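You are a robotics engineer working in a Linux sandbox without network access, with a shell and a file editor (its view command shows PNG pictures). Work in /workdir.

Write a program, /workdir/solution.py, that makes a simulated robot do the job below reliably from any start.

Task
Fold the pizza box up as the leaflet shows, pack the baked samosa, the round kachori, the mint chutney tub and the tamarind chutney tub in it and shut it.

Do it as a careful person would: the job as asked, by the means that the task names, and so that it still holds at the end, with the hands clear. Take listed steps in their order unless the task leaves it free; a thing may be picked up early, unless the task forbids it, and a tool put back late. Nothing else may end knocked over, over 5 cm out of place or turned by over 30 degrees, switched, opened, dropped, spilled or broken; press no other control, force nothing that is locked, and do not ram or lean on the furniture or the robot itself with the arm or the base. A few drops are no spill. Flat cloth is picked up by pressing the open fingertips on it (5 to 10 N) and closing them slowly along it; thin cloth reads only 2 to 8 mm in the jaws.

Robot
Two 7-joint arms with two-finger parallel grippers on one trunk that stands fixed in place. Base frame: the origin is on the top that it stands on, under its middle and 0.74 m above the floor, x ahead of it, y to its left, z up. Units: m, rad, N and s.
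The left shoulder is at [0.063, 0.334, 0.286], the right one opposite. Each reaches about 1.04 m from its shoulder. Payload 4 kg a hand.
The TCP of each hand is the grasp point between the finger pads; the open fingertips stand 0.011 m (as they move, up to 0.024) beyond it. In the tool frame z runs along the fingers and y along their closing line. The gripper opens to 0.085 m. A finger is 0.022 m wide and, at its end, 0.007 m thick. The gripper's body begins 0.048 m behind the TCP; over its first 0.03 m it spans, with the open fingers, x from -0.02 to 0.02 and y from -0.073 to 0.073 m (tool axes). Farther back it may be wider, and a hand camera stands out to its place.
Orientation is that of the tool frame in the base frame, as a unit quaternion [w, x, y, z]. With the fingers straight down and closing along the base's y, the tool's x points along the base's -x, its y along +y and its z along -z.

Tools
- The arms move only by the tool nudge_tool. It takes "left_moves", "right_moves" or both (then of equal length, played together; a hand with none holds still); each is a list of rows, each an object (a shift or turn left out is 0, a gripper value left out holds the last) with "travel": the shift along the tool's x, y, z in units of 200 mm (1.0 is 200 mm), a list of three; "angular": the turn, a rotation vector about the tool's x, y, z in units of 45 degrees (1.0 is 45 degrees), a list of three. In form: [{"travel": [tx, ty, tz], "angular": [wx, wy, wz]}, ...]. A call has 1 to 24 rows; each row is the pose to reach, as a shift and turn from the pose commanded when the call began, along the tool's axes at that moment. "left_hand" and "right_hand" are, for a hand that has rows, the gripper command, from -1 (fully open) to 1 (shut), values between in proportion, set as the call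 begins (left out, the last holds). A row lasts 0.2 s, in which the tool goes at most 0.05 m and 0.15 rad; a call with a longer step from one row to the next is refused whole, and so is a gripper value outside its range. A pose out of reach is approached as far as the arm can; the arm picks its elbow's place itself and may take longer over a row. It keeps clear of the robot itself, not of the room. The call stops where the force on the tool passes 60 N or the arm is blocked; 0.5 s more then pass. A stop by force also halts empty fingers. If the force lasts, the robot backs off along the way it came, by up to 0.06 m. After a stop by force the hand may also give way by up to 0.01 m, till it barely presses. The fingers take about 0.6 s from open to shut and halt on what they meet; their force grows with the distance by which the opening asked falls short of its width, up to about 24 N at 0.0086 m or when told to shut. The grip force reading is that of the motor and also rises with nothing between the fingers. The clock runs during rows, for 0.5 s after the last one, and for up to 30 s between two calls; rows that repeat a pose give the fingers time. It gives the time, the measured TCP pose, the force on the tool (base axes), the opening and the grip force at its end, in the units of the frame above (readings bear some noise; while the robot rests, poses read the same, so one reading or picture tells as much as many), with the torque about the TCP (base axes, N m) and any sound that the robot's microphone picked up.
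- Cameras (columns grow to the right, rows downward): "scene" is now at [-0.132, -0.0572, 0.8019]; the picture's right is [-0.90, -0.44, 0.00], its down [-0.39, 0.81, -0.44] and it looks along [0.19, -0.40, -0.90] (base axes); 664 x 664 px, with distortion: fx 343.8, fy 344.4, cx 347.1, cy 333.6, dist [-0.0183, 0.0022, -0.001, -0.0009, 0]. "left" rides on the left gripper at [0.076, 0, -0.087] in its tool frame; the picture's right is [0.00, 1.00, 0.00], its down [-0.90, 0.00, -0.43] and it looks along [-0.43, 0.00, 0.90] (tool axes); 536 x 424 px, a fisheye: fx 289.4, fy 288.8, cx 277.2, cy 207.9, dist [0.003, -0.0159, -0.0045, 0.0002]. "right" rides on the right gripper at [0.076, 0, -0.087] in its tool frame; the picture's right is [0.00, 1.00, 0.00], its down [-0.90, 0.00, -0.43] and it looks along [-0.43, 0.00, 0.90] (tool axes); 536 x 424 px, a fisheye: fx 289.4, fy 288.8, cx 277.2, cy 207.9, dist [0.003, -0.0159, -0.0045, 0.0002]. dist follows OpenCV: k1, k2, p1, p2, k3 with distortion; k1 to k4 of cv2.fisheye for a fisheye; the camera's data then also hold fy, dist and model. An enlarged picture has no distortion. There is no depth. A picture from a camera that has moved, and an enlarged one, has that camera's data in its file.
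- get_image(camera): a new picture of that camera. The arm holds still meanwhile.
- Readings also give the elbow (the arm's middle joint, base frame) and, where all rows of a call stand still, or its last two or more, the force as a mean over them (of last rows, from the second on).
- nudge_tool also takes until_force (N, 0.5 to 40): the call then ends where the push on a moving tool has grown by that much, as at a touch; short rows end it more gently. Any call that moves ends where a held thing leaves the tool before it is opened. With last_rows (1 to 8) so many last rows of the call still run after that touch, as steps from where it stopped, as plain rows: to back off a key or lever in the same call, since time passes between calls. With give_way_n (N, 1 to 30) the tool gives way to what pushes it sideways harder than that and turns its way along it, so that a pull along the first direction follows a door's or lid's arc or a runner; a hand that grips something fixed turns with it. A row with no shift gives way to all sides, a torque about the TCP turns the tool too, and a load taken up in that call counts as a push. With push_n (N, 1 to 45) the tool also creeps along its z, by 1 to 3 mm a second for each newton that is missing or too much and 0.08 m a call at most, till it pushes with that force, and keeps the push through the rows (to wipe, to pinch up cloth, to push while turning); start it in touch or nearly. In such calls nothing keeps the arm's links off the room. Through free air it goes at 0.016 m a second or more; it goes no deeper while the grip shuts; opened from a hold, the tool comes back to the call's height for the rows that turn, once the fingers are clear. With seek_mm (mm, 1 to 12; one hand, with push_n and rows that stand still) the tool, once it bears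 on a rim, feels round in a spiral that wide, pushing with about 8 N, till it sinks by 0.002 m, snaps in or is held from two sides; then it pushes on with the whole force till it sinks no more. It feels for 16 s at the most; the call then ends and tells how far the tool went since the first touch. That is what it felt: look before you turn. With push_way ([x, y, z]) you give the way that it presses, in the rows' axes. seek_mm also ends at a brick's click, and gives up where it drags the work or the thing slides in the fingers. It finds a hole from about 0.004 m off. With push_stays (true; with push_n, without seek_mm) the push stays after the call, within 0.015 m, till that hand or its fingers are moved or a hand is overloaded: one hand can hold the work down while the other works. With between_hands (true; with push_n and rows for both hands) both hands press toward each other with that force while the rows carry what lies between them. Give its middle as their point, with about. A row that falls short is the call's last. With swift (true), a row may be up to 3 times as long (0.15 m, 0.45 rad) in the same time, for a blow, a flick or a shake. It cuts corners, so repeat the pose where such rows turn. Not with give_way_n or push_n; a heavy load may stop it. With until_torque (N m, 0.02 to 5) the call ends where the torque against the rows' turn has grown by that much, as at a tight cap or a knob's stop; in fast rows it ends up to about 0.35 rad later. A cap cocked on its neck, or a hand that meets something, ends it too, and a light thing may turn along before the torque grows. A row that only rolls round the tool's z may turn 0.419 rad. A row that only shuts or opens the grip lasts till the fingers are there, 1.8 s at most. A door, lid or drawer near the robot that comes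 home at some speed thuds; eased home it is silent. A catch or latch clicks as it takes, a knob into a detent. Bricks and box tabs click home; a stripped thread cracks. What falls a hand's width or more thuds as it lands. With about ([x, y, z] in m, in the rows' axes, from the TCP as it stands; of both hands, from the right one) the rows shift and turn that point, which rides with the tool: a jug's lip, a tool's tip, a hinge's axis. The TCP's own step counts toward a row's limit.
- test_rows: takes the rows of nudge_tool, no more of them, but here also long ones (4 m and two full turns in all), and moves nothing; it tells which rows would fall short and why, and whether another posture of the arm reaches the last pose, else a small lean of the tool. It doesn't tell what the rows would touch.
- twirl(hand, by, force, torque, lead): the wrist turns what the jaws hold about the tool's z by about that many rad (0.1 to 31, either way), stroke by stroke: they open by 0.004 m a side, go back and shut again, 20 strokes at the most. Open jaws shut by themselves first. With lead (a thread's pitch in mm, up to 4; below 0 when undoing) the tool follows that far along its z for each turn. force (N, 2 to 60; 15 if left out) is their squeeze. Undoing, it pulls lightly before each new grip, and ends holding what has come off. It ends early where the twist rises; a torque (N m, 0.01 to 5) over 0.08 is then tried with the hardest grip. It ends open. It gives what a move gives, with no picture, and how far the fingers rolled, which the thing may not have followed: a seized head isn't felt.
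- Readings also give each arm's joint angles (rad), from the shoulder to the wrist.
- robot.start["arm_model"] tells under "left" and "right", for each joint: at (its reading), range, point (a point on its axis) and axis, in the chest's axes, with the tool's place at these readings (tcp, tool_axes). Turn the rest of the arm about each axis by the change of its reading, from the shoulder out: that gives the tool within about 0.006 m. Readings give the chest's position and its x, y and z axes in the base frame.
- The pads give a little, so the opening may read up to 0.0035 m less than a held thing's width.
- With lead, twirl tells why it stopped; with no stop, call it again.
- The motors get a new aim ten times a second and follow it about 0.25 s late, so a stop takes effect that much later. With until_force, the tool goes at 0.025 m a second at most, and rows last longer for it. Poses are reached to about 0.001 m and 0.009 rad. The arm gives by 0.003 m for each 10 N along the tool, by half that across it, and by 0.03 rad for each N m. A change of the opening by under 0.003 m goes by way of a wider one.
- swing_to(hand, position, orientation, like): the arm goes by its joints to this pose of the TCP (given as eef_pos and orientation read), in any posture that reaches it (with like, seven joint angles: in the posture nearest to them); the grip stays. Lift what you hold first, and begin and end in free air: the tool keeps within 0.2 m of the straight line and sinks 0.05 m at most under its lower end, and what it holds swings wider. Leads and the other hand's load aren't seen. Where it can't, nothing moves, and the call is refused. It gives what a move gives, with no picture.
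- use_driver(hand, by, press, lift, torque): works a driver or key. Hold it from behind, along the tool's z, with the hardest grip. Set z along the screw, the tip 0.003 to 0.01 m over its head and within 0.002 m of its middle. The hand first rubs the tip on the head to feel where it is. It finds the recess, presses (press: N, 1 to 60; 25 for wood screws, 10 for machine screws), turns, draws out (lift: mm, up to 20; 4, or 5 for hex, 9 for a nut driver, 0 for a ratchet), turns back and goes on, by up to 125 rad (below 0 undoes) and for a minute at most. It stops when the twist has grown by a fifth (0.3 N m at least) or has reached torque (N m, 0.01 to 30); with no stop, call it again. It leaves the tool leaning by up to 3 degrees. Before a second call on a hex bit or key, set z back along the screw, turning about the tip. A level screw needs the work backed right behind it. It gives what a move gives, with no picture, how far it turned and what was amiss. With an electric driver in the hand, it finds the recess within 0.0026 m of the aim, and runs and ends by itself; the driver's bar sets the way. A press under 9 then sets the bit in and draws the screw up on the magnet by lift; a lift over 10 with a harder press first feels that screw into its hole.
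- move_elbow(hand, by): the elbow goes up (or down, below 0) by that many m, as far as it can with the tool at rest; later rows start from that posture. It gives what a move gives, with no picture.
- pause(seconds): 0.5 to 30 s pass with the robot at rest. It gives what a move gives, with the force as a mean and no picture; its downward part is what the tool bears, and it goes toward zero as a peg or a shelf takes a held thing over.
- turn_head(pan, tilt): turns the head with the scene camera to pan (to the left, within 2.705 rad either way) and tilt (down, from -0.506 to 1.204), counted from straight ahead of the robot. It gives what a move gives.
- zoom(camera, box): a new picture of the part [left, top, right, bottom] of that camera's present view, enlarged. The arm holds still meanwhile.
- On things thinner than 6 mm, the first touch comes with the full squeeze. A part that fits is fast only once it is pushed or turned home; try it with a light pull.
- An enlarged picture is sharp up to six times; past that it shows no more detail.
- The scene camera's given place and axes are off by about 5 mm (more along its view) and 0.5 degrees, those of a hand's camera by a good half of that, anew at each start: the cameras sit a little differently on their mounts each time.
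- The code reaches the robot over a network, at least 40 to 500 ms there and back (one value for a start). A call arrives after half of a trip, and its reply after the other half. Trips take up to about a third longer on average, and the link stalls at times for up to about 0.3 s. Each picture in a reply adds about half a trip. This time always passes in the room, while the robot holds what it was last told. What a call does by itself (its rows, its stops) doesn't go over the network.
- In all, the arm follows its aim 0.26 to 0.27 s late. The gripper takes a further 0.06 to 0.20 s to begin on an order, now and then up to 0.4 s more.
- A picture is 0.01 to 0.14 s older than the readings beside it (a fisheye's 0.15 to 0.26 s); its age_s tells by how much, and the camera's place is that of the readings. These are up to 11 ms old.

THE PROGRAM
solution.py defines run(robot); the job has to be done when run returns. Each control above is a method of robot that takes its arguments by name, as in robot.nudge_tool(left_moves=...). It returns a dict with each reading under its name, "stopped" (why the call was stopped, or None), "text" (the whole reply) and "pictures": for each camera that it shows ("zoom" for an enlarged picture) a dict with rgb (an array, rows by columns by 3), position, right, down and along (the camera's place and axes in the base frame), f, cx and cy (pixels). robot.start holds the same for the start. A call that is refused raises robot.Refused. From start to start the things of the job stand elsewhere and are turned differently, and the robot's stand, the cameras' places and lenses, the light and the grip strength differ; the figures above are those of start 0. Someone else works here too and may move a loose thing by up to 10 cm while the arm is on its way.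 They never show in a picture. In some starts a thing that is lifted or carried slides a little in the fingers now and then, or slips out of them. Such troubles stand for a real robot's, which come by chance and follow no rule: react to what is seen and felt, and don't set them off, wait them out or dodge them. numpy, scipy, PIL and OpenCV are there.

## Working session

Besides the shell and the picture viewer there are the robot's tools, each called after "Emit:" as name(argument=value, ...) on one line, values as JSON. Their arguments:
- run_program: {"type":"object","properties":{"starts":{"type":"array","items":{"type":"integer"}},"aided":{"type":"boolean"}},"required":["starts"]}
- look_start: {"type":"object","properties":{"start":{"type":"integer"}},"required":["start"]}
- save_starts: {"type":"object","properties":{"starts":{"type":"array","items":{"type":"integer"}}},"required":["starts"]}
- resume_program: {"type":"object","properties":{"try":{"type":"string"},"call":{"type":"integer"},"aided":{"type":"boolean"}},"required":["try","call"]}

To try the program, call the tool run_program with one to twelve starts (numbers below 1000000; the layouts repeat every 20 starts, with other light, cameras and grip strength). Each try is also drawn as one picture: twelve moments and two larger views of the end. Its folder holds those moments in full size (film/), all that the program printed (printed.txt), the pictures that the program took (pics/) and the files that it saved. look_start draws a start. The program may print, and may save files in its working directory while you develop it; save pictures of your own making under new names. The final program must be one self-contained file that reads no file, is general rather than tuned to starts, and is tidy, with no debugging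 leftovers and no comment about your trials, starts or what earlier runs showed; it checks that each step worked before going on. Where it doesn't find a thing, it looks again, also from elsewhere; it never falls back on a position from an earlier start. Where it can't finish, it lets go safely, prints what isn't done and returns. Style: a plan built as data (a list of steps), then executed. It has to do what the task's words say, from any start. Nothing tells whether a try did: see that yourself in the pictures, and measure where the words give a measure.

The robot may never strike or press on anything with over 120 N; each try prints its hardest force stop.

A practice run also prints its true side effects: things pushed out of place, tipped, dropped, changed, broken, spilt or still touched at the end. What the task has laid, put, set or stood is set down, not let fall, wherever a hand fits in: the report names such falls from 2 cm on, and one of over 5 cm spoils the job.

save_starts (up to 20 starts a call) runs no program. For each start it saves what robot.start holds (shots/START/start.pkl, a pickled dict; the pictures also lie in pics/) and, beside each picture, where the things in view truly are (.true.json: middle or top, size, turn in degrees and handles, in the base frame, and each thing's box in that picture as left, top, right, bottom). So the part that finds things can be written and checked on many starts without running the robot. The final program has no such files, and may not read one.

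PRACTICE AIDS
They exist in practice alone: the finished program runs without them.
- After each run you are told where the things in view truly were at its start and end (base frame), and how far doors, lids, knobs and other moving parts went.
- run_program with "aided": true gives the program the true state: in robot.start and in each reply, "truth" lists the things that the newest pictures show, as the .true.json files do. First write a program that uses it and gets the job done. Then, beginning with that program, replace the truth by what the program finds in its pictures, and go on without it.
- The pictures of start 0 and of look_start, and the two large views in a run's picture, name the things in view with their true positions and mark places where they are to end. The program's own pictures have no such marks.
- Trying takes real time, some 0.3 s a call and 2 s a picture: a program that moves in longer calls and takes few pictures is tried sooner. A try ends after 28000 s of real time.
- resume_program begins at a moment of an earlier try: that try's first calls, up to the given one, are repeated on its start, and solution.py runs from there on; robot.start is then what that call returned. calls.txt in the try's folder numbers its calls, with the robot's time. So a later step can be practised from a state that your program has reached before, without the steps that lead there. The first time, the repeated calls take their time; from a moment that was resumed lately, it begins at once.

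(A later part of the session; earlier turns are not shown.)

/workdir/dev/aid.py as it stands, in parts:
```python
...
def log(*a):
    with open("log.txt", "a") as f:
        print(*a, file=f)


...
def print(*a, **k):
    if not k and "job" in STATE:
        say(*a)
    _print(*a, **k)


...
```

View /workdir/runs/043_start124/film.png

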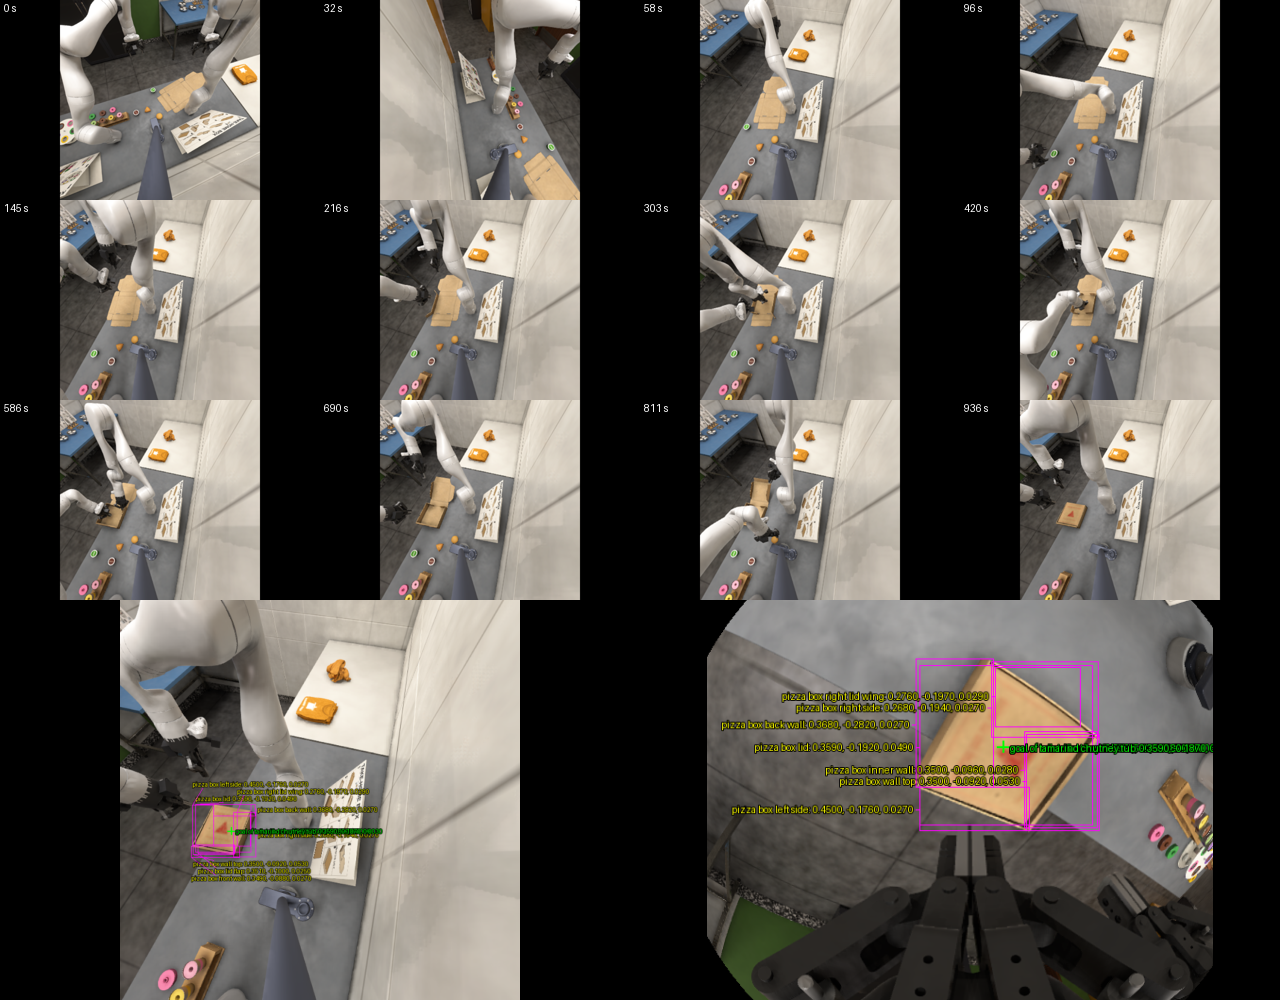

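```bash
cd /workdir/runs; cat > /workdir/dev/seg.py <<'EOF'
#!/usr/bin/env python3
"""seg.py run pattern [nth] : the log from the nth line that matches up to the next look"""
import sys,re
run,pat=sys.argv[1:3]; nth=int(sys.argv[3]) if len(sys.argv)>3 else 1
import glob
lines=open(glob.glob(f'/workdir/runs/{run}*/log.txt')[0] if '_' in run else sorted(glob.glob(f'/workdir/runs/*start{run}/log.txt'))[-1]).read().splitlines()
idx=[i for i,l in enumerate(lines) if l.startswith('##') and re.search(pat,l)]
i=idx[nth-1]
for l in lines[i:]:
    if 'picture' in l: continue
    l=re.sub(r' rt[\d.]+','',l); l=re.sub(r'\s+',' ',l).replace('[ ','[').replace(' ]',']').replace('nudge_ ','').replace('np.float64','')
    if '-q' not in sys.argv: l=re.sub(r' w [\d.]+ [-\d.]+ q \[.*?\]','',l)
    print(l[:200])
    if 'TRUE' in l: break
EOF
chmod +x /workdir/dev/seg.py; S=/workdir/dev/seg.py; $S 124 "fold front wall" 1; $S 121 "fold front wall" 1;  $S 121 "fold front wall" 2
```

```text
## [442s] fold front wall worker left (0, 24, 0, 1) 0.019 holder ((0.04, 0.05), 120, 15) 0.021 cpu 0.5
446.9 l n13 tip [-94.2 -478.7 314.4] F [0.7 -0.4 -0.2] O [-1.1 0.4 -0.3] 
451.3 r n18 tip [32.8 160.7 161.] F [-0.4 0.3 -1.] O [0.2 0.6 0.3] 
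455.7 r n18 tip [45.4 40.5 81.] F [0.5 0.1 -0.4] O [0.7 0.3 0.1] 
458.1 move_e r n0 0.05969683837144545 tip [45.6 40.8 80.8] F [0. 0.2 1.1] O [-0.4 0.1 -1.] 
460.8 r n7 tip [44.8 40.9 4.8] F [0.5 -1.8 31.6] O [0.1 0.9 0.] 
464.4 l n14 tip [-38.5 -343.1 201.8] F [0. 0.4 -0.8] O [2.9 -0.7 32.6] 
468.1 l n14 tip [6.4 -226.2 104.1] F [-0.6 0.3 -0.4] O [1.7 -0.9 32.4] 
469.4 move_e l n0 0.01642782151296073 tip [6.2 -226.3 104.4] F [-0. -0.2 -0.9] O [1.6 -0.8 32.7] 
470.4 r n1 tip [44.7 40.9 4.7] F [0.9 8. 32.5] O [-0.2 -0.8 -1.] 
472.6 l n7 tip [6.6 -224.3 1.6] F [-0.1 0.1 1.] O [0.5 8. 31.9] 
474.4 l n5 tip [5.7 -214.4 1.5] F [-0.4 -11.7 8.3] O [1.4 7.8 32.5] 
478.0 l n14 tip [6.2 -220.6 1.8] F [0.9 -1.4 4.8] O [1.1 7.3 32.4] 
480.6 l n9 tip [5.3 -155.1 94.1] F [-0.3 -4.4 5.6] O [1. 6.6 32.2] 
484.2 l n14 tip [6. -41. 41.4] F [-0.5 -0.4 3.2] O [1. 6.7 31.7] 
486.1 l n5 tip [6.6 -61.5 13.8] F [-0.4 5.6 6.3] O [0.1 7. 31.] 
487.3 r n2 tip [45.1 40.6 4.8] F [0.4 -16.3 41.1] O [-0.2 5.6 6.3] 
488.3 r n1 tip [45. 40.6 4.8] F [0.2 -12.3 35.1] O [0.2 4.4 7.4] 
489.6 l n2 tip [6.7 -64. 13.9] F [-1.1 14.9 3.1] O [0.4 -12. 34.7] 
491.0 l n3 tip [9.3 -70.7 19.] F [0. 18.3 -3.4] O [1.5 -13.1 35.6] 
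492.2 l n2 tip [10.6 -76.4 22.3] F [0.6 20.9 -4.6] O [1.1 -14.6 36.] 
493.4 l n2 tip [12. -82.1 23.9] F [2.4 22.8 -8.] O [1.9 -17. 34.3] 
495.2 l n5 tip [6.7 -71.4 78.8] F [-0.2 0.9 -0.6] O [0.5 -11. 35.1] 
496.2 r n1 tip [45. 41. 4.9] F [-1.2 2.3 23.6] O [0.1 -0.1 -0.3] 
498.2 l n6 tip [7. -93.6 55.7] F [-0.3 -0.8 4.7] O [-1. 2. 23.4] 
 heard: click, click
499.4 l n2 tip [6.7 -93.4 54.7] F [1.4 1.7 18.] O [-0.5 3. 23.3] 
500.7 pause r n0 tip [45. 40.8 4.9] F [-0.5 2.1 24.] O [1.1 -0.3 17.5] 
502.1 l n3 tip [7.5 -92.3 124.8] F [-0.1 0. -0.1] O [-0.2 1.6 24.2] 
505.6 l n12 tip [-80.5 -21.3 252.4] F [-1. -0.4 -0.6] O [-0.4 2.4 24.2] 
508.0 r n8 tip [45.1 40.2 81.3] F [0.3 0.6 -0.8] O [0.1 -0.8 -1.2] 
513.2 r n21 tip [21.3 109.6 170.3] F [0.5 -0.1 -0.8] O [-0.2 0.4 1.2] 
518.2 r n21 tip [0.6 172.8 252.6] F [-0.1 0.2 -0.3] O [-0.6 0.5 0.] 
## [518s] look agree 0.97 cpu 0.4 pics 47 (0.356,-0.181,-174) fw=90 wt=90 iw=90 rs=90 rfe=90 rbe=80 ls=90 lfe=90 lbe=82
 TRUE off [-1.3 0.2] -0.7 tilt 0 fw=90 wt=86 iw=94 rs=90 rfe=84 rbe=83 ls=90 lfe=90 lbe=80 bs:8mm
## [429s] fold front wall worker right (0, -12, 0, 1) 0.030 holder ((0, 0.05), 150, 27) 0.026 cpu 0.4
434.1 l n11 tip [7.6 45.6 85.7] F [-0.2 -0.2 0.2] O [-0.2 0.2 -0.7] 
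435.6 move_e l n0 0.0168481877715898 tip [7.7 45.7 85.7] F [-0.6 0.3 0.2] O [0.4 -0. 0.7] 
438.6 l n7 tip [11. 43.8 7.6] F [-1.1 2.5 11.7] O [-0.2 -0.7 0.] 
442.6 r n15 tip [-7.9 -225.8 104.6] F [0.8 0.5 0.1] O [-1.6 2.3 12.7] 
444.2 l n3 tip [11. 43.8 7.6] F [0.2 5.9 24.3] O [-0.1 -0. -0.1] 
445.4 l n1 tip [10.9 43.8 7.5] F [0.1 4.3 28.4] O [0.4 0.4 0.2] 
447.8 r n7 tip [-8.5 -224.6 0.7] F [0.2 -0.6 0.7] O [0.4 5.4 28.7] 
449.8 r n5 tip [-7.8 -215.4 1.3] F [-2.8 -13.5 0.2] O [-0.4 4.3 29.1] 
453.6 r n14 tip [-8.5 -221.5 0.7] F [0.1 -0.6 2.5] O [0.4 4.4 28.9] 
456.4 r n9 tip [-7.2 -151.7 94.6] F [-0.8 -3. 3.7] O [-0.7 4.5 27.9] 
460.1 r n14 tip [-8.5 -40.9 40.3] F [1.1 -0.2 2.7] O [0. 4.5 27.8] 
462.0 r n5 tip [-8.6 -61.9 11.5] F [-0.6 10.6 11.] O [0.1 4.7 28.5] 
463.4 l n2 tip [10.8 43.7 7.4] F [-0.3 -8.7 21.6] O [-0.3 8.6 11.9] 
464.8 r n2 tip [-8.4 -64.1 11.5] F [1.6 18.3 10.] O [0.4 -8.2 21.6] 
466.4 r n3 tip [-9. -73.7 16.8] F [0.3 17.5 5.] O [0.1 -9.4 22.1] 
467.8 r n2 tip [-9.8 -79.1 21.2] F [1.3 19.9 4.2] O [0.3 -9.6 21.3] 
470.0 r n6 tip [-9.1 -69.8 78.5] F [-0.2 0.2 -0.7] O [-1.9 -8.4 21.9] 
471.5 l n2 tip [9.9 43.9 7.7] F [1.4 1.2 24.8] O [0.3 -0.8 -0.8] 
473.6 r n6 tip [-8.5 -94. 55.2] F [0.5 1.6 6.6] O [1.1 1.8 25.8] 
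474.8 r n1 tip [-8.5 -93.6 53.6] F [-1.3 -0.4 17.6] O [0.5 1.7 25.5] 
476.2 pause r n0 tip [-8.6 -93.8 53.5] F [-0.9 -0.9 17.5] O [0.5 1.3 25.8] 
477.8 r n3 tip [-8.9 -92.5 123.5] F [-0.1 1.2 0.5] O [0.1 2.1 27.1] 
482.4 r n17 tip [-145.7 -86.1 186.4] F [-0.3 -0.1 0.7] O [0.4 1.4 25.2] 
485.0 l n8 tip [6.6 46.7 81.6] F [-0.5 -0.6 -0.2] O [-0.1 -0.4 0.6] 
487.6 l n7 tip [-78.1 140.4 251.7] F [0.9 -0.2 -0.2] O [0.7 0.1 0.3] 
489.0 move_e l n0 0.014996625654238418 tip [-78.5 140.1 252.2] F [-0.1 -0.5 -0.8] O [-0.3 -0.9 -0.3] 
## [489s] look agree 0.99 cpu 0.5 pics 47 (0.276,-0.483,-20) fw=43 wt=38 iw=53 rs=91 rfe=84 rbe=80 ls=91 lfe=82 lbe=81
 TRUE off [-1.3 1.8] -0.4 tilt 0 fw=40 wt=55 iw=37 rs=90 rfe=88 rbe=82 ls=91 lfe=88 lbe=81 rk:9mm bs:8mm
## [526s] fold front wall worker right (0, -24, 0, -1) 0.018 holder ((-0.04, 0.05), 90, 27) 0.019 cpu 0.4
532.8 l n19 tip [-40.5 41.6 83.6] F [0.4 0.5 0.3] O [0.2 -0.8 0.2] 
534.5 move_e l n0 0.02009558819670975 tip [-40.6 41.6 83.1] F [-0.1 -0.4 -0.1] O [-0.6 0.4 -0.1] 
537.5 l n7 tip [-38.7 40.5 7.6] F [-4.2 2.5 13.9] O [0.2 0.2 -0.4] 
541.7 r n16 tip [-7.1 -225.1 106.6] F [-0.4 -0.1 0.1] O [-2.3 2.1 13.1] 
543.2 l n3 tip [-38.4 40.3 7.5] F [-1.3 5.1 27.7] O [0.5 -1. -0.2] 
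544.5 l n1 tip [-38.4 40.3 7.4] F [0.6 4.9 31.6] O [-0.3 -0.8 0.3] 
548.1 r n13 tip [-8.4 -59.2 47.2] F [-0.3 -1.7 18.4] O [0.5 5. 30.8] 
550.0 r n5 tip [-8.1 -66.2 10.4] F [-0.1 2. 0.] O [-0.4 5.3 32.] 
551.4 l n2 tip [-38.5 40.2 7.7] F [0.6 -8.2 26.7] O [0.7 1.7 -1.4] 
552.8 r n2 tip [-7.9 -69.8 10.6] F [-0.7 9.7 -0.5] O [-0.5 -7.9 27.4] 
554.5 r n3 tip [-9.8 -77. 15.7] F [-1.9 16. -6.9] O [1.1 -10.2 26.3] 
556.8 r n6 tip [-6.3 -69.4 80.3] F [0.8 -0.1 -0.2] O [1. -9.9 26.5] 
558.1 l n2 tip [-38.7 40.2 7.6] F [0.9 -0.3 24.9] O [-0.5 0.3 0.8] 
560.4 r n6 tip [-7.9 -93.9 56.6] F [-1.1 -2.4 6.8] O [0.2 -0.3 23.6] 
561.6 r n1 tip [-7.9 -93.8 56.1] F [0.2 2.2 19.1] O [0.9 -1.8 23.9] 
563.0 pause r n0 tip [-7.9 -93.8 56.1] F [-0.3 1.5 19.9] O [0.3 -0.8 23.1] 
564.6 r n3 tip [-6.7 -91.2 125.5] F [0.6 0.7 0.5] O [-0.4 0. 23.2] 
568.2 r n12 tip [78.5 -19.3 252.5] F [-0.6 0.3 -0.7] O [0.2 -0.9 24.] 
570.9 l n8 tip [-41.6 39.6 83.1] F [-0.4 -0.7 0.3] O [1. -0.1 -0.1] 
574.0 l n10 tip [-0.6 172.2 253.1] F [-1.1 0.9 0.2] O [0. 0.5 -0.6] 
575.8 move_e l n0 0.01824614399972279 tip [-0.6 172.1 253.] F [0.7 -0.4 0.2] O [0. -0.2 1.] 
## [576s] look agree 1.00 cpu 0.4 pics 55 (0.242,-0.445,-34) fw=90 wt=90 iw=90 rs=90 rfe=90 rbe=80 ls=90 lfe=90 lbe=81
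 TRUE off [-0.2 1.] 0.2 tilt 0 fw=90 wt=70 iw=106 rs=92 rfe=90 rbe=82 ls=91 lfe=90 lbe=81 rk:9mm
```

```bash
cd /workdir/runs; S=/workdir/dev/seg.py; for s in 122 126 120 134; do echo "=== $s"; $S $s "fold front wall" 1 | tail -n +5 | cut -c1-130; done
```

```text
=== 122
434.1 r n7 tip [1.8 40.4 9.1] F [5. 2.4 25.3] O [-0.3 0.4 -0.5] 
438.8 l n20 tip [0.7 -225.2 102.6] F [-0.2 -0.6 -0.6] O [3.4 2.6 27.1] 
440.8 move_e l n0 0.05394092647296666 tip [0.4 -225.1 102.1] F [-0.2 -0.6 0.] O [4.1 1.4 26.4] 
441.8 r n1 tip [1.7 40.3 8.9] F [-1.9 4.8 32.5] O [0.5 -0.7 0.6] 
443.9 l n7 tip [0.1 -223.2 -0.2] F [-0.3 0. 1.8] O [-2.4 4.6 34.9] 
445.6 l n5 tip [-0.3 -213.9 0.] F [1.8 -13.2 10.2] O [-1.7 4.9 34.8] 
449.2 l n14 tip [0. -219.4 0.] F [0.4 -2. 3.4] O [-1.6 3.7 33.5] 
451.7 l n9 tip [-0.3 -153.7 92.4] F [-0.5 -4.3 3.] O [-1.4 4.3 34.6] 
455.3 l n14 tip [-1.2 -39.5 40.2] F [-0.6 -1.2 3.5] O [-1.3 3.5 33.5] 
457.0 l n5 tip [-0.5 -59.8 11.2] F [0.6 5.8 4.7] O [-1.9 3.4 32.8] 
458.1 r n2 tip [2. 40.3 9.2] F [-0.4 -11.4 40.3] O [-0.9 3.9 4.3] 
459.3 l n2 tip [-0.3 -62.6 11.8] F [-2.4 14.2 0.9] O [0. -11.5 41.] 
460.6 l n3 tip [2.2 -66.1 20.] F [-2.1 22.1 -0.7] O [-0.1 -12.6 41.6] 
461.8 l n2 tip [3.5 -69. 25.1] F [-1.5 26.9 -1.5] O [-0.7 -12.4 40.8] 
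462.9 l n2 tip [4. -74.5 30.6] F [-1.5 28.4 0.8] O [0. -14.6 38.8] 
464.1 l n2 tip [4.6 -78.5 31.7] F [-0.4 31.1 -1.5] O [0.1 -18.1 40.6] 
465.2 l n2 tip [3.9 -84.9 37.2] F [-1.7 30.6 3.9] O [0. -16.9 40.2] 
467.1 l n6 tip [0.2 -72. 75.5] F [-0.5 -0.4 -0.2] O [0.6 -15.2 39.6] 
468.3 r n2 tip [2.9 36.9 9.] F [2.4 0.7 24.3] O [-0. 0.4 0.5] 
470.2 l n6 tip [0.4 -94.4 55.4] F [1.7 -1.1 7.8] O [2.6 1.1 24.] 
471.4 l n2 tip [0.3 -94.3 55.] F [-0.4 -0.2 19.] O [2.2 0.8 23.9] 
472.6 pause r n0 tip [2.9 36.9 9.] F [2. 0.2 24.2] O [-0.1 -0.5 19.4] 
473.9 l n3 tip [0.5 -93.9 120.7] F [1.4 -1.5 0.3] O [1.3 1.3 23.8] 
477.4 l n13 tip [-0.3 -53.9 253.3] F [0.7 0.8 0.6] O [1.9 1.7 25.1] 
479.6 r n7 tip [0.2 41.9 84.] F [0. 0. 0.1] O [-0.2 -0.2 0.8] 
483.5 r n15 tip [-0.8 173.2 253.1] F [0.1 -0.3 -0.5] O [-0. 0.7 1.1] 
## [484s] look agree 1.00 cpu 0.5 pics 50 (0.369,-0.328,-173) fw=45 wt=49 iw=46 rs=90 rfe=85 rbe=79 ls=92 lfe=81 lbe=75
 TRUE off [0.2 0.2] -0.1 tilt 0 fw=42 wt=55 iw=44 rs=91 rfe=88 rbe=83 ls=91 lfe=88 lbe=80 mct:7mm
=== 126
501.0 r n20 tip [-0.6 -223.3 101.1] F [-0.1 -0.7 0.3] O [3. 0.6 9.9] 
502.0 move_e r n0 0.013826581918717875 tip [-0.6 -223.5 101.5] F [1. 0.3 0.7] O [2.2 1.1 10.7] 
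503.3 l n3 tip [-10.9 44.7 7.4] F [1.2 3.1 21.1] O [0.7 0.3 -0.4] 
504.2 l n1 tip [-10.9 44.8 7.6] F [-1.2 3.1 22.6] O [0.2 -0.3 0.7] 
506.3 r n7 tip [-0.5 -223. -0.1] F [0. 0.2 2.8] O [-1.9 2.7 23.1] 
508.0 r n5 tip [0.5 -214.1 1.5] F [-0.2 -13.7 -0.8] O [-1.4 3.9 23.5] 
511.6 r n14 tip [-0.6 -218.5 -0.1] F [0.2 1. 3.] O [-0.4 4.6 24.6] 
514.1 r n9 tip [0.3 -153.5 92.9] F [0.4 -3.8 5.1] O [0.1 4.2 24.1] 
517.6 r n14 tip [-0.7 -39.3 38.8] F [0.3 -0.6 2.5] O [-0.3 4.9 23.9] 
519.3 r n5 tip [-0.9 -59.9 10.1] F [0.3 9.3 10.7] O [-0.3 4.3 23.4] 
520.4 l n2 tip [-10.3 45.2 7.8] F [-2.1 -8.4 21.7] O [0.7 8.2 9.6] 
521.5 r n2 tip [-1. -62.5 9.3] F [0.7 17. 13.6] O [-3.7 -8.4 21.1] 
522.9 r n3 tip [-1.1 -70.7 14.2] F [0.2 14.3 7.3] O [-1.5 -8.4 22.4] 
524.0 r n2 tip [0.2 -79. 18.2] F [-0.2 11.6 4.8] O [1.6 -6.2 23.3] 
525.9 r n6 tip [1.5 -66.9 76.4] F [-0.3 -0.3 0.2] O [2.3 -7.1 23.1] 
527.0 l n2 tip [-8.8 45.6 7.7] F [-0.7 -0. 23.3] O [-0.9 0.2 0.1] 
528.9 r n6 tip [1.2 -91.8 50.1] F [0.5 -0.6 0.] O [-1.1 -0.4 22.8] 
531.0 r n3 tip [2.6 -90.5 121.3] F [-0.2 0. 0.2] O [-1.7 0.2 23.5] 
534.5 r n13 tip [-112.3 60.3 252.8] F [-0.5 0.5 -0.5] O [-1.1 0.2 24.4] 
537.0 l n8 tip [-8.6 45.8 85.1] F [-0.2 0.1 -0.2] O [0.3 -0.3 0.7] 
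539.5 l n8 tip [113.1 61.7 254.1] F [0.3 0.1 0.] O [0.2 -0.5 -0.7] 
## [540s] look agree 1.00 cpu 0.5 pics 55 (0.478,-0.370,103) fw=48 wt=67 iw=23 rs=91 rfe=83 rbe=78 ls=90 lfe=84 lbe=77
 TRUE off [-0.9 0.4] 0.2 tilt 0 iw=37 rs=90 rfe=87 rbe=79 ls=90 lfe=87 lbe=80 bs:6mm
=== 120
716.5 l n7 tip [9.1 41. 9.] F [-3.6 3.2 13.2] O [0.8 0.4 0.3] 
720.2 r n15 tip [-5. -226.2 104.2] F [0.1 0.6 0.3] O [-2.1 3. 13.7] 
721.4 move_e r n0 0.017532197131458142 tip [-4.9 -226.2 104.4] F [0.5 -0. -0.1] O [-2. 2.3 13.5] 
722.5 l n2 tip [9.1 40.8 9.] F [-1.7 6.4 24.9] O [0.3 -0.1 0.5] 
723.3 l n1 tip [9.1 40.7 9.] F [-0.9 6.4 28.2] O [-0.5 0.5 0.1] 
725.4 r n7 tip [-6. -224.7 1.1] F [0.4 0.8 -0.3] O [0.1 6.8 28.9] 
727.1 r n5 tip [-5.5 -215.7 1.2] F [-0.7 -12.9 -0.2] O [0.2 6.4 28.5] 
730.6 r n14 tip [-6.9 -221.1 0.7] F [-1.3 0.9 2.2] O [-1.5 6.5 29.4] 
733.1 r n9 tip [-6.2 -156.2 94.7] F [-0.1 -3.1 3.] O [-2. 6.3 28.6] 
736.6 r n14 tip [-6.3 -41.6 41.4] F [0.9 -0.9 3.2] O [-0. 6.5 28.8] 
738.3 r n5 tip [-6.6 -62.2 11.6] F [-0.5 6.7 6.3] O [-0.8 5.2 28.8] 
739.3 l n2 tip [9.1 40.2 9.1] F [0. -5. 23.6] O [0.3 5.6 5.9] 
740.4 r n2 tip [-6.7 -65. 11.5] F [1. 16.8 9.5] O [-0.2 -4.5 22.2] 
741.7 r n3 tip [-7.6 -71.8 15.7] F [-0.2 16.7 -1.7] O [0.6 -9.8 20.5] 
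742.8 r n2 tip [-8.3 -80.1 21.2] F [1.1 18.6 2.5] O [0.2 -9.3 20.9] 
744.6 r n6 tip [-7.6 -74. 78.5] F [0. -0.5 0.3] O [1. -8.3 21.9] 
745.5 l n1 tip [7.6 37.9 9.] F [0. -0.7 24.6] O [-0.2 0.2 0.4] 
747.4 r n6 tip [-7.9 -96.5 53.6] F [0.2 -0.2 0.3] O [0.2 -1.6 24.1] 
748.8 r n3 tip [-8. -96. 126.8] F [-0.6 0.3 -0.4] O [-0.7 -2. 24.5] 
753.6 r n19 tip [-113.8 -56.2 225.2] F [-0.2 -0.2 -1.] O [-0. -1.4 24.1] 
755.9 l n8 tip [7.8 43.5 84.1] F [0.4 0.8 -0.2] O [0.4 0.2 0.6] 
758.4 l n8 tip [-78.8 137.3 251.7] F [0.1 0. 0.1] O [0.5 -0.3 1.1] 
## [758s] look agree 0.99 cpu 0.6 pics 80 (0.328,-0.499,-16) fw=49 wt=49 iw=37 rs=89 rfe=84 rbe=76 ls=90 lfe=88 lbe=76
 TRUE off [-0.9 0.9] 0.3 tilt 0 fw=46 wt=54 iw=35 rs=90 rfe=87 rbe=80 ls=90 lfe=87 lbe=81 bs:7mm mct:6mm
=== 134
567.5 l n2 tip [-39.2 36.7 7.3] F [-0.6 4.3 23.3] O [-0.5 -0.2 -0.1] 
568.3 l n1 tip [-39.2 36.7 7.2] F [-0.9 5.3 27.1] O [0.7 -0.1 -0.5] 
570.4 r n7 tip [-8.3 -222.7 0.8] F [0.6 -0.1 -0.1] O [-0.5 5.5 27.2] 
572.0 r n5 tip [-7.9 -215.5 1.] F [-0.2 -14.2 0.8] O [-0.4 5.3 28.1] 
575.5 r n14 tip [-7.3 -220.3 0.8] F [-0.1 -0.5 2.3] O [-1.1 5.5 27.9] 
578.0 r n9 tip [-7.5 -153.7 94.5] F [0.9 -5.9 5.1] O [-1.2 6.2 27.7] 
581.5 r n14 tip [-8.7 -39.8 41.2] F [0.3 -0.4 2.4] O [-0.5 5.6 26.8] 
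583.1 r n5 tip [-8.9 -61.8 11.3] F [1.2 6.6 7.1] O [-0.1 4.8 27.2] 
584.2 l n2 tip [-39.2 36.8 7.9] F [-0.9 -5.8 23.2] O [-0.5 6.3 7.9] 
585.3 r n2 tip [-8.9 -64.5 11.6] F [1. 16. 10.3] O [-0.2 -7.2 23.5] 
586.5 r n3 tip [-11.3 -72.7 16.5] F [-2.1 14.6 3.2] O [1.7 -10.7 20.4] 
587.6 r n2 tip [-12.2 -78.1 19.2] F [-1.8 19. 1.3] O [1.6 -11.4 21.2] 
589.4 r n6 tip [-7.9 -69.3 78.6] F [1. -0.5 -0.1] O [0.9 -8.1 22.5] 
590.3 l n1 tip [-39.1 36.3 7.6] F [0.6 -0.4 25.6] O [0.1 0.3 0.] 
592.2 r n6 tip [-8.4 -93.3 52.8] F [0.7 0.1 -0.2] O [-1.4 0.3 25.7] 
593.6 r n3 tip [-8.5 -92.9 124.] F [0.9 0.2 0.2] O [0.7 -0.3 25.1] 
596.8 r n12 tip [78.4 -19.7 253.5] F [0.7 -0.6 -0.3] O [1.1 -0.5 24.9] 
598.0 move_e r n0 0.01723651325443431 tip [78.2 -19.6 253.5] F [-1.2 1.1 0.] O [0.5 -0.2 24.8] 
600.3 l n8 tip [-40.9 39.2 83.1] F [-0.1 -0.3 0.4] O [-0.9 0.1 -0.4] 
604.4 l n16 tip [-81.4 138.7 251.7] F [0.7 0.2 -0.2] O [-0.6 -0.5 0.7] 
## [604s] look agree 1.00 cpu 0.5 pics 64 (0.240,-0.525,-28) fw=49 wt=58 iw=31 rs=89 rfe=84 rbe=83 ls=90 lfe=81 lbe=77
 TRUE off [-0.1 0.8] -0.2 tilt 0 fw=46 wt=54 iw=35 rs=90 rfe=87 rbe=80 ls=90 lfe=79 lbe=80 bs:6mm
```

```bash
cd /workdir/runs; S=/workdir/dev/seg.py; for s in 123 130 131; do echo "=== $s"; $S $s "fold front wall" 1 | grep -v move_e | cut -c1-130; done
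```

```text
=== 123
## [766s] fold front wall worker right (0, -12, 0, 1) 0.030 holder ((0, 0.05), 30, 27) 0.039 cpu 0.5
770.6 l n9 tip [-12.5 45.6 83.7] F [-0.6 -0. -0.4] O [0.8 0.8 0.2] 
774.2 l n7 tip [-12.1 44.5 7.3] F [-3.1 5. 23.6] O [0.5 0.7 0.9] 
777.5 r n13 tip [-8. -225.2 103.1] F [0.2 1.2 0.5] O [-1.8 6.4 24.6] 
779.6 l n1 tip [-12. 44.2 7.2] F [0.1 4.2 31.4] O [-0.2 -0.3 0.2] 
781.7 r n7 tip [-8.7 -224.1 0.7] F [-0.2 0. 1.5] O [0.5 5. 31.3] 
783.5 r n5 tip [-7. -214.2 0.8] F [-1.4 -13. 6.] O [-0.2 6. 31.3] 
787.0 r n14 tip [-8.1 -220.5 0.4] F [-0.5 -0.3 5.1] O [-0.4 5.6 31.7] 
789.6 r n9 tip [-7.5 -154.5 92.8] F [0.4 -4.1 2.2] O [-0.3 5.2 30.9] 
793.1 r n14 tip [-7.9 -40.8 39.8] F [0.9 -1.1 3.6] O [0.4 5.3 32.3] 
794.8 r n5 tip [-7.5 -61.3 12.2] F [-0.6 8.4 9.4] O [-0.1 5. 31.6] 
796.0 l n2 tip [-12.1 44.2 7.3] F [-1.3 -14.8 37.1] O [-0.4 7.4 8.2] 
797.2 r n2 tip [-7.6 -63.6 12.4] F [-0.4 15.3 10.6] O [-0.3 -13.4 37.8] 
798.5 r n3 tip [-7.4 -71.4 16.3] F [1.6 17.4 -2.2] O [-1. -14.9 38.] 
799.6 r n2 tip [-7.5 -79. 19.9] F [1. 16.7 -1.7] O [-0.9 -14.3 38.7] 
801.6 r n6 tip [-8. -69.3 78.3] F [-0.3 0.4 0.6] O [-0. -14.5 37.8] 
802.7 l n2 tip [-11.4 44.6 7.4] F [-0. 2.4 24.4] O [0.2 -0.5 -0.5] 
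804.6 r n6 tip [-7.2 -94. 56.] F [-1.1 -0.7 9.5] O [-0.3 2. 24.] 
805.6 r n1 tip [-7.2 -94. 55.7] F [-1.8 -1.5 21.9] O [0.5 0.9 24.4] 
806.8 pause r n0 tip [-7.2 -94. 55.7] F [-0.9 -1.2 21.] O [-0.3 2.9 25.3] 
808.1 r n3 tip [-7.3 -92.4 124.1] F [-0.3 -0.7 -0.1] O [0.1 1.5 24.5] 
811.7 r n13 tip [-0.5 -53.3 252.5] F [-0.9 -0.3 0.4] O [-0.9 2. 23.6] 
813.8 l n7 tip [-12.1 45. 84.7] F [0.4 -0.2 -0.7] O [-0.1 -0.6 -0.9] 
816.6 l n9 tip [-1.8 118.4 271.9] F [-0.3 -0.7 0.4] O [0.4 0.1 0.4] 
## [817s] look agree 1.00 cpu 0.5 pics 85 (0.360,-0.075,7) fw=90 wt=90 iw=90 rs=90 rfe=90 rbe=77 ls=90 lfe=90 lbe=83
 TRUE off [0.8 -0.8] 0.3 tilt 0 fw=90 wt=70 iw=108 rs=90 rfe=90 rbe=80 ls=90 lfe=90 lbe=82 bs:6mm
=== 130
## [408s] fold front wall worker left (0, 0, 0, 1) 0.036 holder ((0, 0.05), 150, 27) 0.025 cpu 0.4
413.9 r n20 tip [9.4 40.7 83.9] F [0.2 -0.4 -0.4] O [0.4 0.5 0.4] 
417.4 r n7 tip [10.6 41.5 7.2] F [0.5 2.8 26.] O [-0. 0.1 -0.4] 
421.4 l n13 tip [-2.5 -225.7 97.6] F [-0.1 -1. 0.1] O [0.3 3.2 26.6] 
423.7 r n1 tip [10.6 41.5 7.1] F [-0.1 5.3 32.1] O [-0.5 0.4 -0.5] 
425.8 l n7 tip [-2.5 -224.6 0.] F [1.3 -0.6 10.4] O [0.1 4.8 32.] 
427.4 l n5 tip [-3. -212.7 0.] F [-0.5 -11. 11.8] O [1.1 5.3 31.4] 
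430.7 l n13 tip [-1.5 -218.7 -0.3] F [1.7 -1.2 8.7] O [-0.4 5.7 32.] 
433.2 l n9 tip [-2.1 -153. 86.3] F [-1.1 -3.3 1.8] O [0.2 5.8 31.4] 
436.6 l n14 tip [-1.7 -38.8 36.1] F [-0.1 0.4 2.8] O [-0. 4.7 31.9] 
438.3 l n5 tip [-1.5 -58.7 8.6] F [-0.5 6.5 6.7] O [0.8 4.5 32.5] 
439.4 r n2 tip [10.6 41.4 7.2] F [-0.2 -13.9 38.4] O [0.3 7.2 6.9] 
440.5 l n2 tip [-1.5 -60.3 8.9] F [1.5 13.6 5.2] O [-0.7 -12.7 38.7] 
441.8 l n3 tip [-1.1 -70.2 12.8] F [-0.3 15.8 -0.9] O [-0.8 -13. 38.2] 
442.8 l n2 tip [-0.6 -75.3 14.6] F [-2.4 19.8 -4.] O [-1.4 -13.9 39.3] 
443.9 l n2 tip [0.7 -78.1 16.8] F [-1.9 27.8 -8.4] O [-0.3 -16.1 37.7] 
446.3 l n5 tip [-1.1 -70.9 71.5] F [-0.1 0.6 0.5] O [-0.3 -14.1 38.9] 
447.4 r n2 tip [10.5 41.3 7.2] F [1.1 3.7 24.1] O [-0.4 0.1 -0.4] 
449.3 l n6 tip [-2.6 -94.1 53.9] F [2.8 -2.6 14.6] O [0.7 3.3 24.] 
 heard: click, click
450.1 l n1 tip [-2.5 -94.1 53.7] F [-0.4 0.5 18.1] O [0.8 3.9 25.2] 
451.2 pause r n0 tip [10.5 41.2 7.2] F [0.9 3.4 23.7] O [-0.3 0.6 17.2] 
452.5 l n3 tip [-1. -92.7 117.8] F [-0.3 0.5 0.9] O [0.6 4.3 24.4] 
455.9 l n13 tip [-0.6 -52.8 247.7] F [0.3 -0.2 -0.3] O [0.5 3.3 24.1] 
458.0 r n7 tip [11.4 40.7 84.8] F [0.6 -0.3 -1.3] O [-0.2 -0.2 0.5] 
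460.2 r n7 tip [42.8 95.5 270.9] F [0. 0. 1.] O [-0.6 1.1 0.5] 
## [460s] look agree 1.00 cpu 0.5 pics 49 (0.349,-0.136,175) fw=90 wt=90 iw=90 rs=90 rfe=90 rbe=77 ls=90 lfe=90 lbe=83
 TRUE off [0.2 0.8] 0.2 tilt 0 fw=90 wt=86 iw=93 rs=90 rfe=90 rbe=82 ls=90 lfe=90 lbe=81 bs:6mm
=== 131
## [536s] fold front wall worker right (0, 0, 0, 1) 0.033 holder ((0, 0.05), 150, 27) 0.036 cpu 0.7
539.4 l n7 tip [32.4 91.5 229.2] F [0.4 -0. 0.3] O [-0.1 0.6 -1.1] 
541.4 l n7 tip [26.1 78.8 188.7] F [0.6 0. 0.2] O [-0.1 0.4 0.9] 
544.4 l n7 tip [19. 67.2 147.9] F [0.9 0.1 -0.3] O [-0.1 -0.6 0.2] 
547.6 l n6 tip [13.5 58.1 115.4] F [0.5 0. -0.3] O [0.3 -0.2 0.3] 
550.7 l n6 tip [7. 47.8 84.2] F [0.3 -0.3 -1.2] O [-0. -0.3 0.6] 
554.1 l n7 tip [6.7 47.8 7.1] F [0.7 6.6 24.] O [0.4 -0.4 0.2] 
558.7 r n20 tip [-0.6 -224.1 99.9] F [1. -0.6 -0.6] O [1.8 5.6 23.9] 
559.5 l n1 tip [6.7 47.6 7.] F [-0.2 7. 32.4] O [0.5 -0.1 -0.1] 
561.5 r n7 tip [-0.8 -222.9 0.] F [-0.3 0.2 5.] O [-0.2 6. 32.4] 
563.1 r n5 tip [-0.5 -213. 0.] F [-1.2 -9.6 3.2] O [-0.1 5.9 31.3] 
563.9 r n1 tip [-0.5 -213. 0.] F [-1.3 -13.1 2.6] O [0.6 5.7 32.6] 
567.0 r n13 tip [0.4 -218. 0.] F [0.8 0.5 3.7] O [-0.7 6.5 31.5] 
569.4 r n9 tip [-0.2 -150.2 87.1] F [0.6 -2.9 1.] O [-0.2 6.5 31.8] 
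572.8 r n14 tip [-0.6 -39.9 37.6] F [-1.3 -1.4 4.4] O [0.1 5.8 32.1] 
574.4 r n5 tip [-1.4 -58.9 9.] F [0.4 11.2 10.7] O [0.4 5.6 31.3] 
575.4 l n2 tip [6.7 47.2 7.1] F [0.5 -15.7 36.6] O [-0.3 9.1 11.3] 
576.2 l n1 tip [6.6 47.2 7.1] F [-0.2 -11. 38.7] O [0.4 9.4 11.6] 
577.2 r n2 tip [-1.1 -61.3 9.1] F [-0.5 17.4 12.9] O [-0.3 -10.3 38.8] 
578.4 r n3 tip [-1.6 -69.9 11.9] F [1.3 18.2 0.9] O [-0.3 -10.8 37.2] 
579.4 r n2 tip [-1.9 -76.5 14.5] F [1.7 18.3 -0.1] O [0. -11.3 37.8] 
581.1 r n6 tip [-1.5 -68.7 75.2] F [-0.7 -0.3 0.1] O [-0.6 -10.3 39.] 
582.1 l n2 tip [6.6 46.4 7.2] F [-0.1 0.1 25.3] O [-0. -0.3 -0.8] 
583.9 r n6 tip [-0.1 -93.9 55.5] F [-2.1 -0.5 14.8] O [-0.8 0.3 23.4] 
584.7 r n1 tip [-0.1 -93.9 55.4] F [-0.7 0.9 20.8] O [-0.2 0.2 22.8] 
585.8 pause r n0 tip [-0.1 -93.9 55.4] F [-0.6 1.7 20.6] O [-0.8 1.3 23.9] 
586.9 r n3 tip [-0.9 -92.2 119.9] F [0.1 -0.2 0.4] O [0.3 -0. 24.4] 
590.3 r n13 tip [-0.5 -51.4 251.] F [0.6 -0.2 0.] O [-0.1 0.1 23.5] 
592.5 l n8 tip [8.1 48.7 83.6] F [0. 0. -0.3] O [0.2 -0.9 0.1] 
595.3 l n10 tip [39.8 103.6 270.3] F [0. -0.6 -0.7] O [-0. 0.5 0.2] 
## [595s] look agree 0.96 cpu 0.4 pics 59 (0.321,-0.124,47) fw=90 wt=90 iw=90 rs=90 rfe=90 rbe=77 ls=90 lfe=90 lbe=82
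 TRUE off [-0.5 0.7] -0.5 tilt 0 fw=90 wt=70 iw=107 rs=90 rfe=90 rbe=79 ls=90 lfe=90 lbe=81 bs:7mm
```

```bash
cd /workdir/runs; S=/workdir/dev/seg.py; grep -n -A40 "fold right back ear" 043_start128/story.txt | cut -c1-200 | tail -32; echo; n=$(grep -c "slide to" 043_start128/story.txt); $S 128 "slide to" $n -q | cut -c1-190
```

```text
31-[428s] transfer baked samosa (0.247,-0.060,57) to (0.130,-0.060,0)
32-[454s]   set down (0.136,-0.059,59) true [0.13, -0.06, 0.013] 0
33-[454s] transfer mint chutney tub (0.338,-0.199,0) to (0.040,-0.120,0)
34-[477s]   set down (0.041,-0.119,0) true [0.039, -0.12, 0.016] 0
35-[477s] slide to (0.296,-0.445,-13)
36-[501s]   look agree 1.00 cpu 0.2 pics 49 (0.337,-0.385,-55) rs=87 rfe=83 rbe=79 ls=88 lfe=83 lbe=82
37-        TRUE off [ 0.8 -0.5] 0.4 tilt 0 rs=92 rfe=80 rbe=82 ls=90 lfe=82 lbe=83
38-[521s]   look agree 0.99 cpu 0.2 pics 52 (0.336,-0.389,-55) rs=89 rfe=82 rbe=78 ls=89 lfe=85 lbe=80
39-        TRUE off [0.6 0.8] 0.3 tilt 1 rs=91 rfe=80 rbe=82 ls=90 lfe=82 lbe=83
40-[540s]   look agree 0.95 cpu 0.2 pics 55 (0.338,-0.389,-55) rs=89 rfe=82 rbe=78 ls=89 lfe=87 lbe=78
41-        TRUE off [1.1 1.4] 0.7 tilt 1 bw=-2 rs=91 rfe=80 rbe=82 ls=90 lfe=82 lbe=83
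42-[560s]   look agree 0.96 cpu 0.2 pics 58 (0.338,-0.388,-55) rs=89 rfe=81 rbe=78 ls=89 lfe=88 lbe=76
43-        TRUE off [0.3 1. ] 0.6 tilt 1 bw=-2 rs=91 rfe=80 rbe=82 ls=90 lfe=82 lbe=83
44-[580s]   look agree 0.97 cpu 0.2 pics 61 (0.337,-0.389,-55) rs=89 rfe=81 rbe=78 ls=89 lfe=89 lbe=74
45-        TRUE off [0.9 1.6] -0.1 tilt 1 bw=-2 rs=91 rfe=80 rbe=82 ls=90 lfe=82 lbe=83
46-[601s]   look agree 0.97 cpu 0.2 pics 64 (0.338,-0.389,-55) rs=89 rfe=80 rbe=78 ls=89 lfe=90 lbe=74
47-        TRUE off [0.4 1.5] -0.1 tilt 1 bw=-2 rs=91 rfe=80 rbe=82 ls=90 lfe=82 lbe=83
48-[621s]   look agree 0.98 cpu 0.2 pics 67 (0.338,-0.389,-55) rs=89 rfe=80 rbe=77 ls=89 lfe=90 lbe=73
49-        TRUE off [0.9 2. ] 0.7 tilt 1 bw=-2 rs=91 rfe=80 rbe=82 ls=90 lfe=82 lbe=83
50-[621s] Setback: the box did not slide into place
51-[632s]   look agree 1.00 cpu 0.1 pics 69 (0.337,-0.390,-55) rs=90 rfe=80 rbe=77 ls=89 lfe=92 lbe=73
52-        TRUE off [0.5 3.1] 0.7 tilt 1 bw=-2 l=-2 rs=91 rfe=80 rbe=82 ls=90 lfe=82 lbe=83
53-[632s] schedule cpu 6: 1 legs (0.325,-0.388,-22) fw,lbe,rbe,bw | 1 legs (0.322,-0.398,-5) lw,rw,f | 1 legs (0.312,-0.307,-10) bs,rk,mct,tct,l
54-[632s] slide to (0.325,-0.388,-22)
55-[658s] poor fit agree 0.28 cpu 0.2 pics 72 rs=90 rfe=80 rbe=77 ls=89 lfe=92 lbe=73
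56-[664s] poor fit agree 0.43 cpu 0.2 pics 74 rs=90 rfe=80 rbe=77 ls=89 lfe=92 lbe=73
57-[673s] poor fit agree 0.28 cpu 0.4 pics 76 rs=90 rfe=80 rbe=77 ls=89 lfe=92 lbe=73
58-[680s] Setback: the box is not in sight
59-[683s] poor fit agree 0.44 cpu 0.2 pics 78 rs=90 rfe=80 rbe=77 ls=89 lfe=92 lbe=73
60-[691s] poor fit agree 0.26 cpu 0.3 pics 80 rs=90 rfe=80 rbe=77 ls=89 lfe=92 lbe=73
61-[697s] poor fit agree 0.40 cpu 0.2 pics 82 rs=90 rfe=80 rbe=77 ls=89 lfe=92 lbe=73
62-[705s] Stopped: the box is not in sight. Not done: fold the front wall, fold the left back ear, fold the right back ear, fold the back wall, fold the left wing, fold the right wing, fold the flap, 

## [632s] slide to (0.325,-0.388,-22)
643.4 r n15 tip [92.4 -0.7 104.2] F [-0.8 0.2 0.1] O [0.2 0.6 0.7] w 0.0398 0.1 q [-0.67 0.41 -0.36 2.06 0.22 0.71 -2.35] 
644.7 move_e r n0 0.014131459621709799 tip [92.5 -0.6 104.3] F [0. 1.6 0.3] O [-0.6 -0.2 -0.1] w 0.0398 0.1 q [-0.67 0.41 -0.36 2.06 0.22 0.71 -2.35] 
647.0 r n3 tip [91.3 -1.3 24.] F [0.4 -0.6 0.3] O [-0.5 -0.2 -0.1] w 0.0398 0.1 q [-0.59 0.58 -0.26 2.14 0.33 0.45 -2.45] 
648.5 r n1 tip [91.5 -1.2 22.7] F [-0.2 -0.2 0.6] O [0.5 0.5 -0.2] w 0.003 20.0 q [-0.59 0.58 -0.26 2.14 0.34 0.45 -2.46] 
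651.1 r n8 tip [71.1 41.6 23.1] F [3.7 1.9 1.5] O [0.4 0.7 0.8] w 0.0133 24.9 q [-0.55 0.61 -0.39 2.12 0.49 0.49 -2.21] 
653.1 r n1 tip [70.6 41.7 25.1] F [0.9 0.2 0.2] O [-0.3 0.7 -0.3] w 0.041 0.4 q [-0.55 0.61 -0.39 2.12 0.49 0.49 -2.21] 
654.5 r n2 tip [68.3 39.8 103.9] F [0.3 0.3 -1.] O [0.2 -0.2 -1.2] w 0.0405 0.0 q [-0.66 0.44 -0.53 2.04 0.34 0.74 -2.04] 
658.0 r n11 tip [-1.6 3.1 270.6] F [-0.2 -0.3 0.1] O [1.1 0.4 0.2] w 0.0001 17.2 q [-1.51 -0.09 -0.94 1.97 -0.29 1.27 -0.24] 
 heard: thud, thud
## [658s] poor fit agree 0.28 cpu 0.2 pics 72 rs=90 rfe=80 rbe=77 ls=89 lfe=92 lbe=73
662.1 l n7 tip [0.3 172.2 251.6] F [-0.1 -0. -0.2] O [-0.2 -0.1 0.2] w 0.0 20.3 q [0.87 0.69 0.04 1.05 -0.42 1.24 -0.34] 
664.5 r n6 tip [-1.8 2.9 270.5] F [-0.7 0.5 1.] O [0.2 0.5 0.2] w 0.0001 17.2 q [-1.42 -0.08 -0.87 1.97 -0.28 1.26 0.26] 
## [664s] poor fit agree 0.43 cpu 0.2 pics 74 rs=90 rfe=80 rbe=77 ls=89 lfe=92 lbe=73
668.3 l n6 tip [-0.2 172.1 252.2] F [0.7 0.2 -0.6] O [0.7 0.6 0.5] w 0.0 19.8 q [0.92 0.69 0.14 1.06 -0.49 1.25 -0.82] 
671.1 r n6 tip [111.2 60.4 252.1] F [-0.6 -0. -0.3] O [-0.2 0.2 -0.2] w 0.0001 16.9 q [-0.59 0.67 -0.76 1.28 0.24 1.72 -0.54] 
673.3 move_e r n0 0.03522110733913863 tip [111.1 60.1 252.2] F [0.5 -0.9 0.4] O [-0.4 -0.2 -1.] w 0.0001 16.8 q [-0.34 0.57 -0.26 1.29 0.02 1.7 -0.31] 
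## [673s] poor fit agree 0.28 cpu 0.4 pics 76 rs=90 rfe=80 rbe=77 ls=89 lfe=92 lbe=73
677.4 l n6 tip [0.2 172.8 252.2] F [-0.2 0.3 0.4] O [-0.2 -0.8 0.1] w 0.0 20.1 q [0.86 0.7 0.03 1.04 -0.42 1.25 -0.35] 
679.8 r n6 tip [-2. 2.9 269.9] F [0.2 0.1 -0.2] O [0.7 -0.3 -0.1] w 0.0001 16.9 q [-0.68 -0.07 -0.19 2. -0.24 1.24 0.18] 
## [680s] Setback: the box is not in sight
681.5 l n3 tip [0.1 172.4 252.3] F [0.4 0.4 -0.7] O [0.3 -0.3 1.] w 0.0 20.8 q [0.86 0.69 0.03 1.04 -0.42 1.24 -0.35] 
683.2 r n3 tip [-2. 2.9 270.] F [0.4 0.4 0.5] O [-0.1 -0.1 -0.5] w 0.0001 17.6 q [-0.68 -0.07 -0.19 1.99 -0.24 1.24 0.18] 
## [683s] poor fit agree 0.44 cpu 0.2 pics 78 rs=90 rfe=80 rbe=77 ls=89 lfe=92 lbe=73
687.1 l n6 tip [-0.1 172.4 252.7] F [-0.6 0.6 0.6] O [0.3 -0.4 0.2] w 0.0 20.2 q [0.91 0.69 0.13 1.05 -0.48 1.26 -0.83] 
689.6 r n6 tip [110.3 60.1 252.8] F [-0.7 0.2 0.1] O [-0.6 1. 0.] w 0.0001 17.2 q [-0.35 0.57 -0.28 1.29 0.02 1.7 -0.31] 
690.8 move_e r n0 0.013530969921213378 tip [110.2 59.9 252.9] F [-0.8 -0.2 -0.6] O [0.8 0.3 -0.7] w 0.0001 16.6 q [-0.35 0.57 -0.28 1.29 0.02 1.7 -0.31] 
## [691s] poor fit agree 0.26 cpu 0.3 pics 80 rs=90 rfe=80 rbe=77 ls=89 lfe=92 lbe=73
694.9 l n6 tip [0.2 172.4 251.7] F [0.9 -0.4 0.5] O [0.4 0.5 -0.8] w 0.0 20.3 q [0.87 0.69 0.04 1.05 -0.43 1.24 -0.34] 
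697.2 r n6 tip [-2.3 1.5 270.7] F [-0.5 -0.5 0.1] O [0.4 -0.5 0.5] w 0.0001 16.8 q [-0.7 -0.07 -0.2 1.99 -0.24 1.25 0.19] 
## [697s] poor fit agree 0.40 cpu 0.2 pics 82 rs=90 rfe=80 rbe=77 ls=89 lfe=92 lbe=73
701.1 l n6 tip [-0.3 172.4 252.2] F [-0.1 0.3 -0.1] O [-0.1 -0.1 0.2] w 0.0 20.5 q [0.92 0.69 0.14 1.06 -0.5 1.25 -0.82] 
703.6 r n6 tip [109.6 61.1 252.1] F [-0.3 -0.3 0.4] O [-0.4 0. -0.7] w 0.0001 16.9 q [-0.35 0.57 -0.29 1.29 0.03 1.69 -0.32] 
704.9 move_e r n0 0.01401783020088431 tip [109.6 60.9 252.3] F [0.3 -0.4 0.7] O [0.8 0.1 0.9] w 0.0001 17.4 q [-0.35 0.57 -0.29 1.29 0.03 1.69 -0.32] 
## [705s] Stopped: the box is not in sight. Not done: fold the front wall, fold the left back ear, fold the right back ear, fold the back wall, fold the left wing, fold the right wing, fold 
## [705s] cpu total 51 MB 848
```

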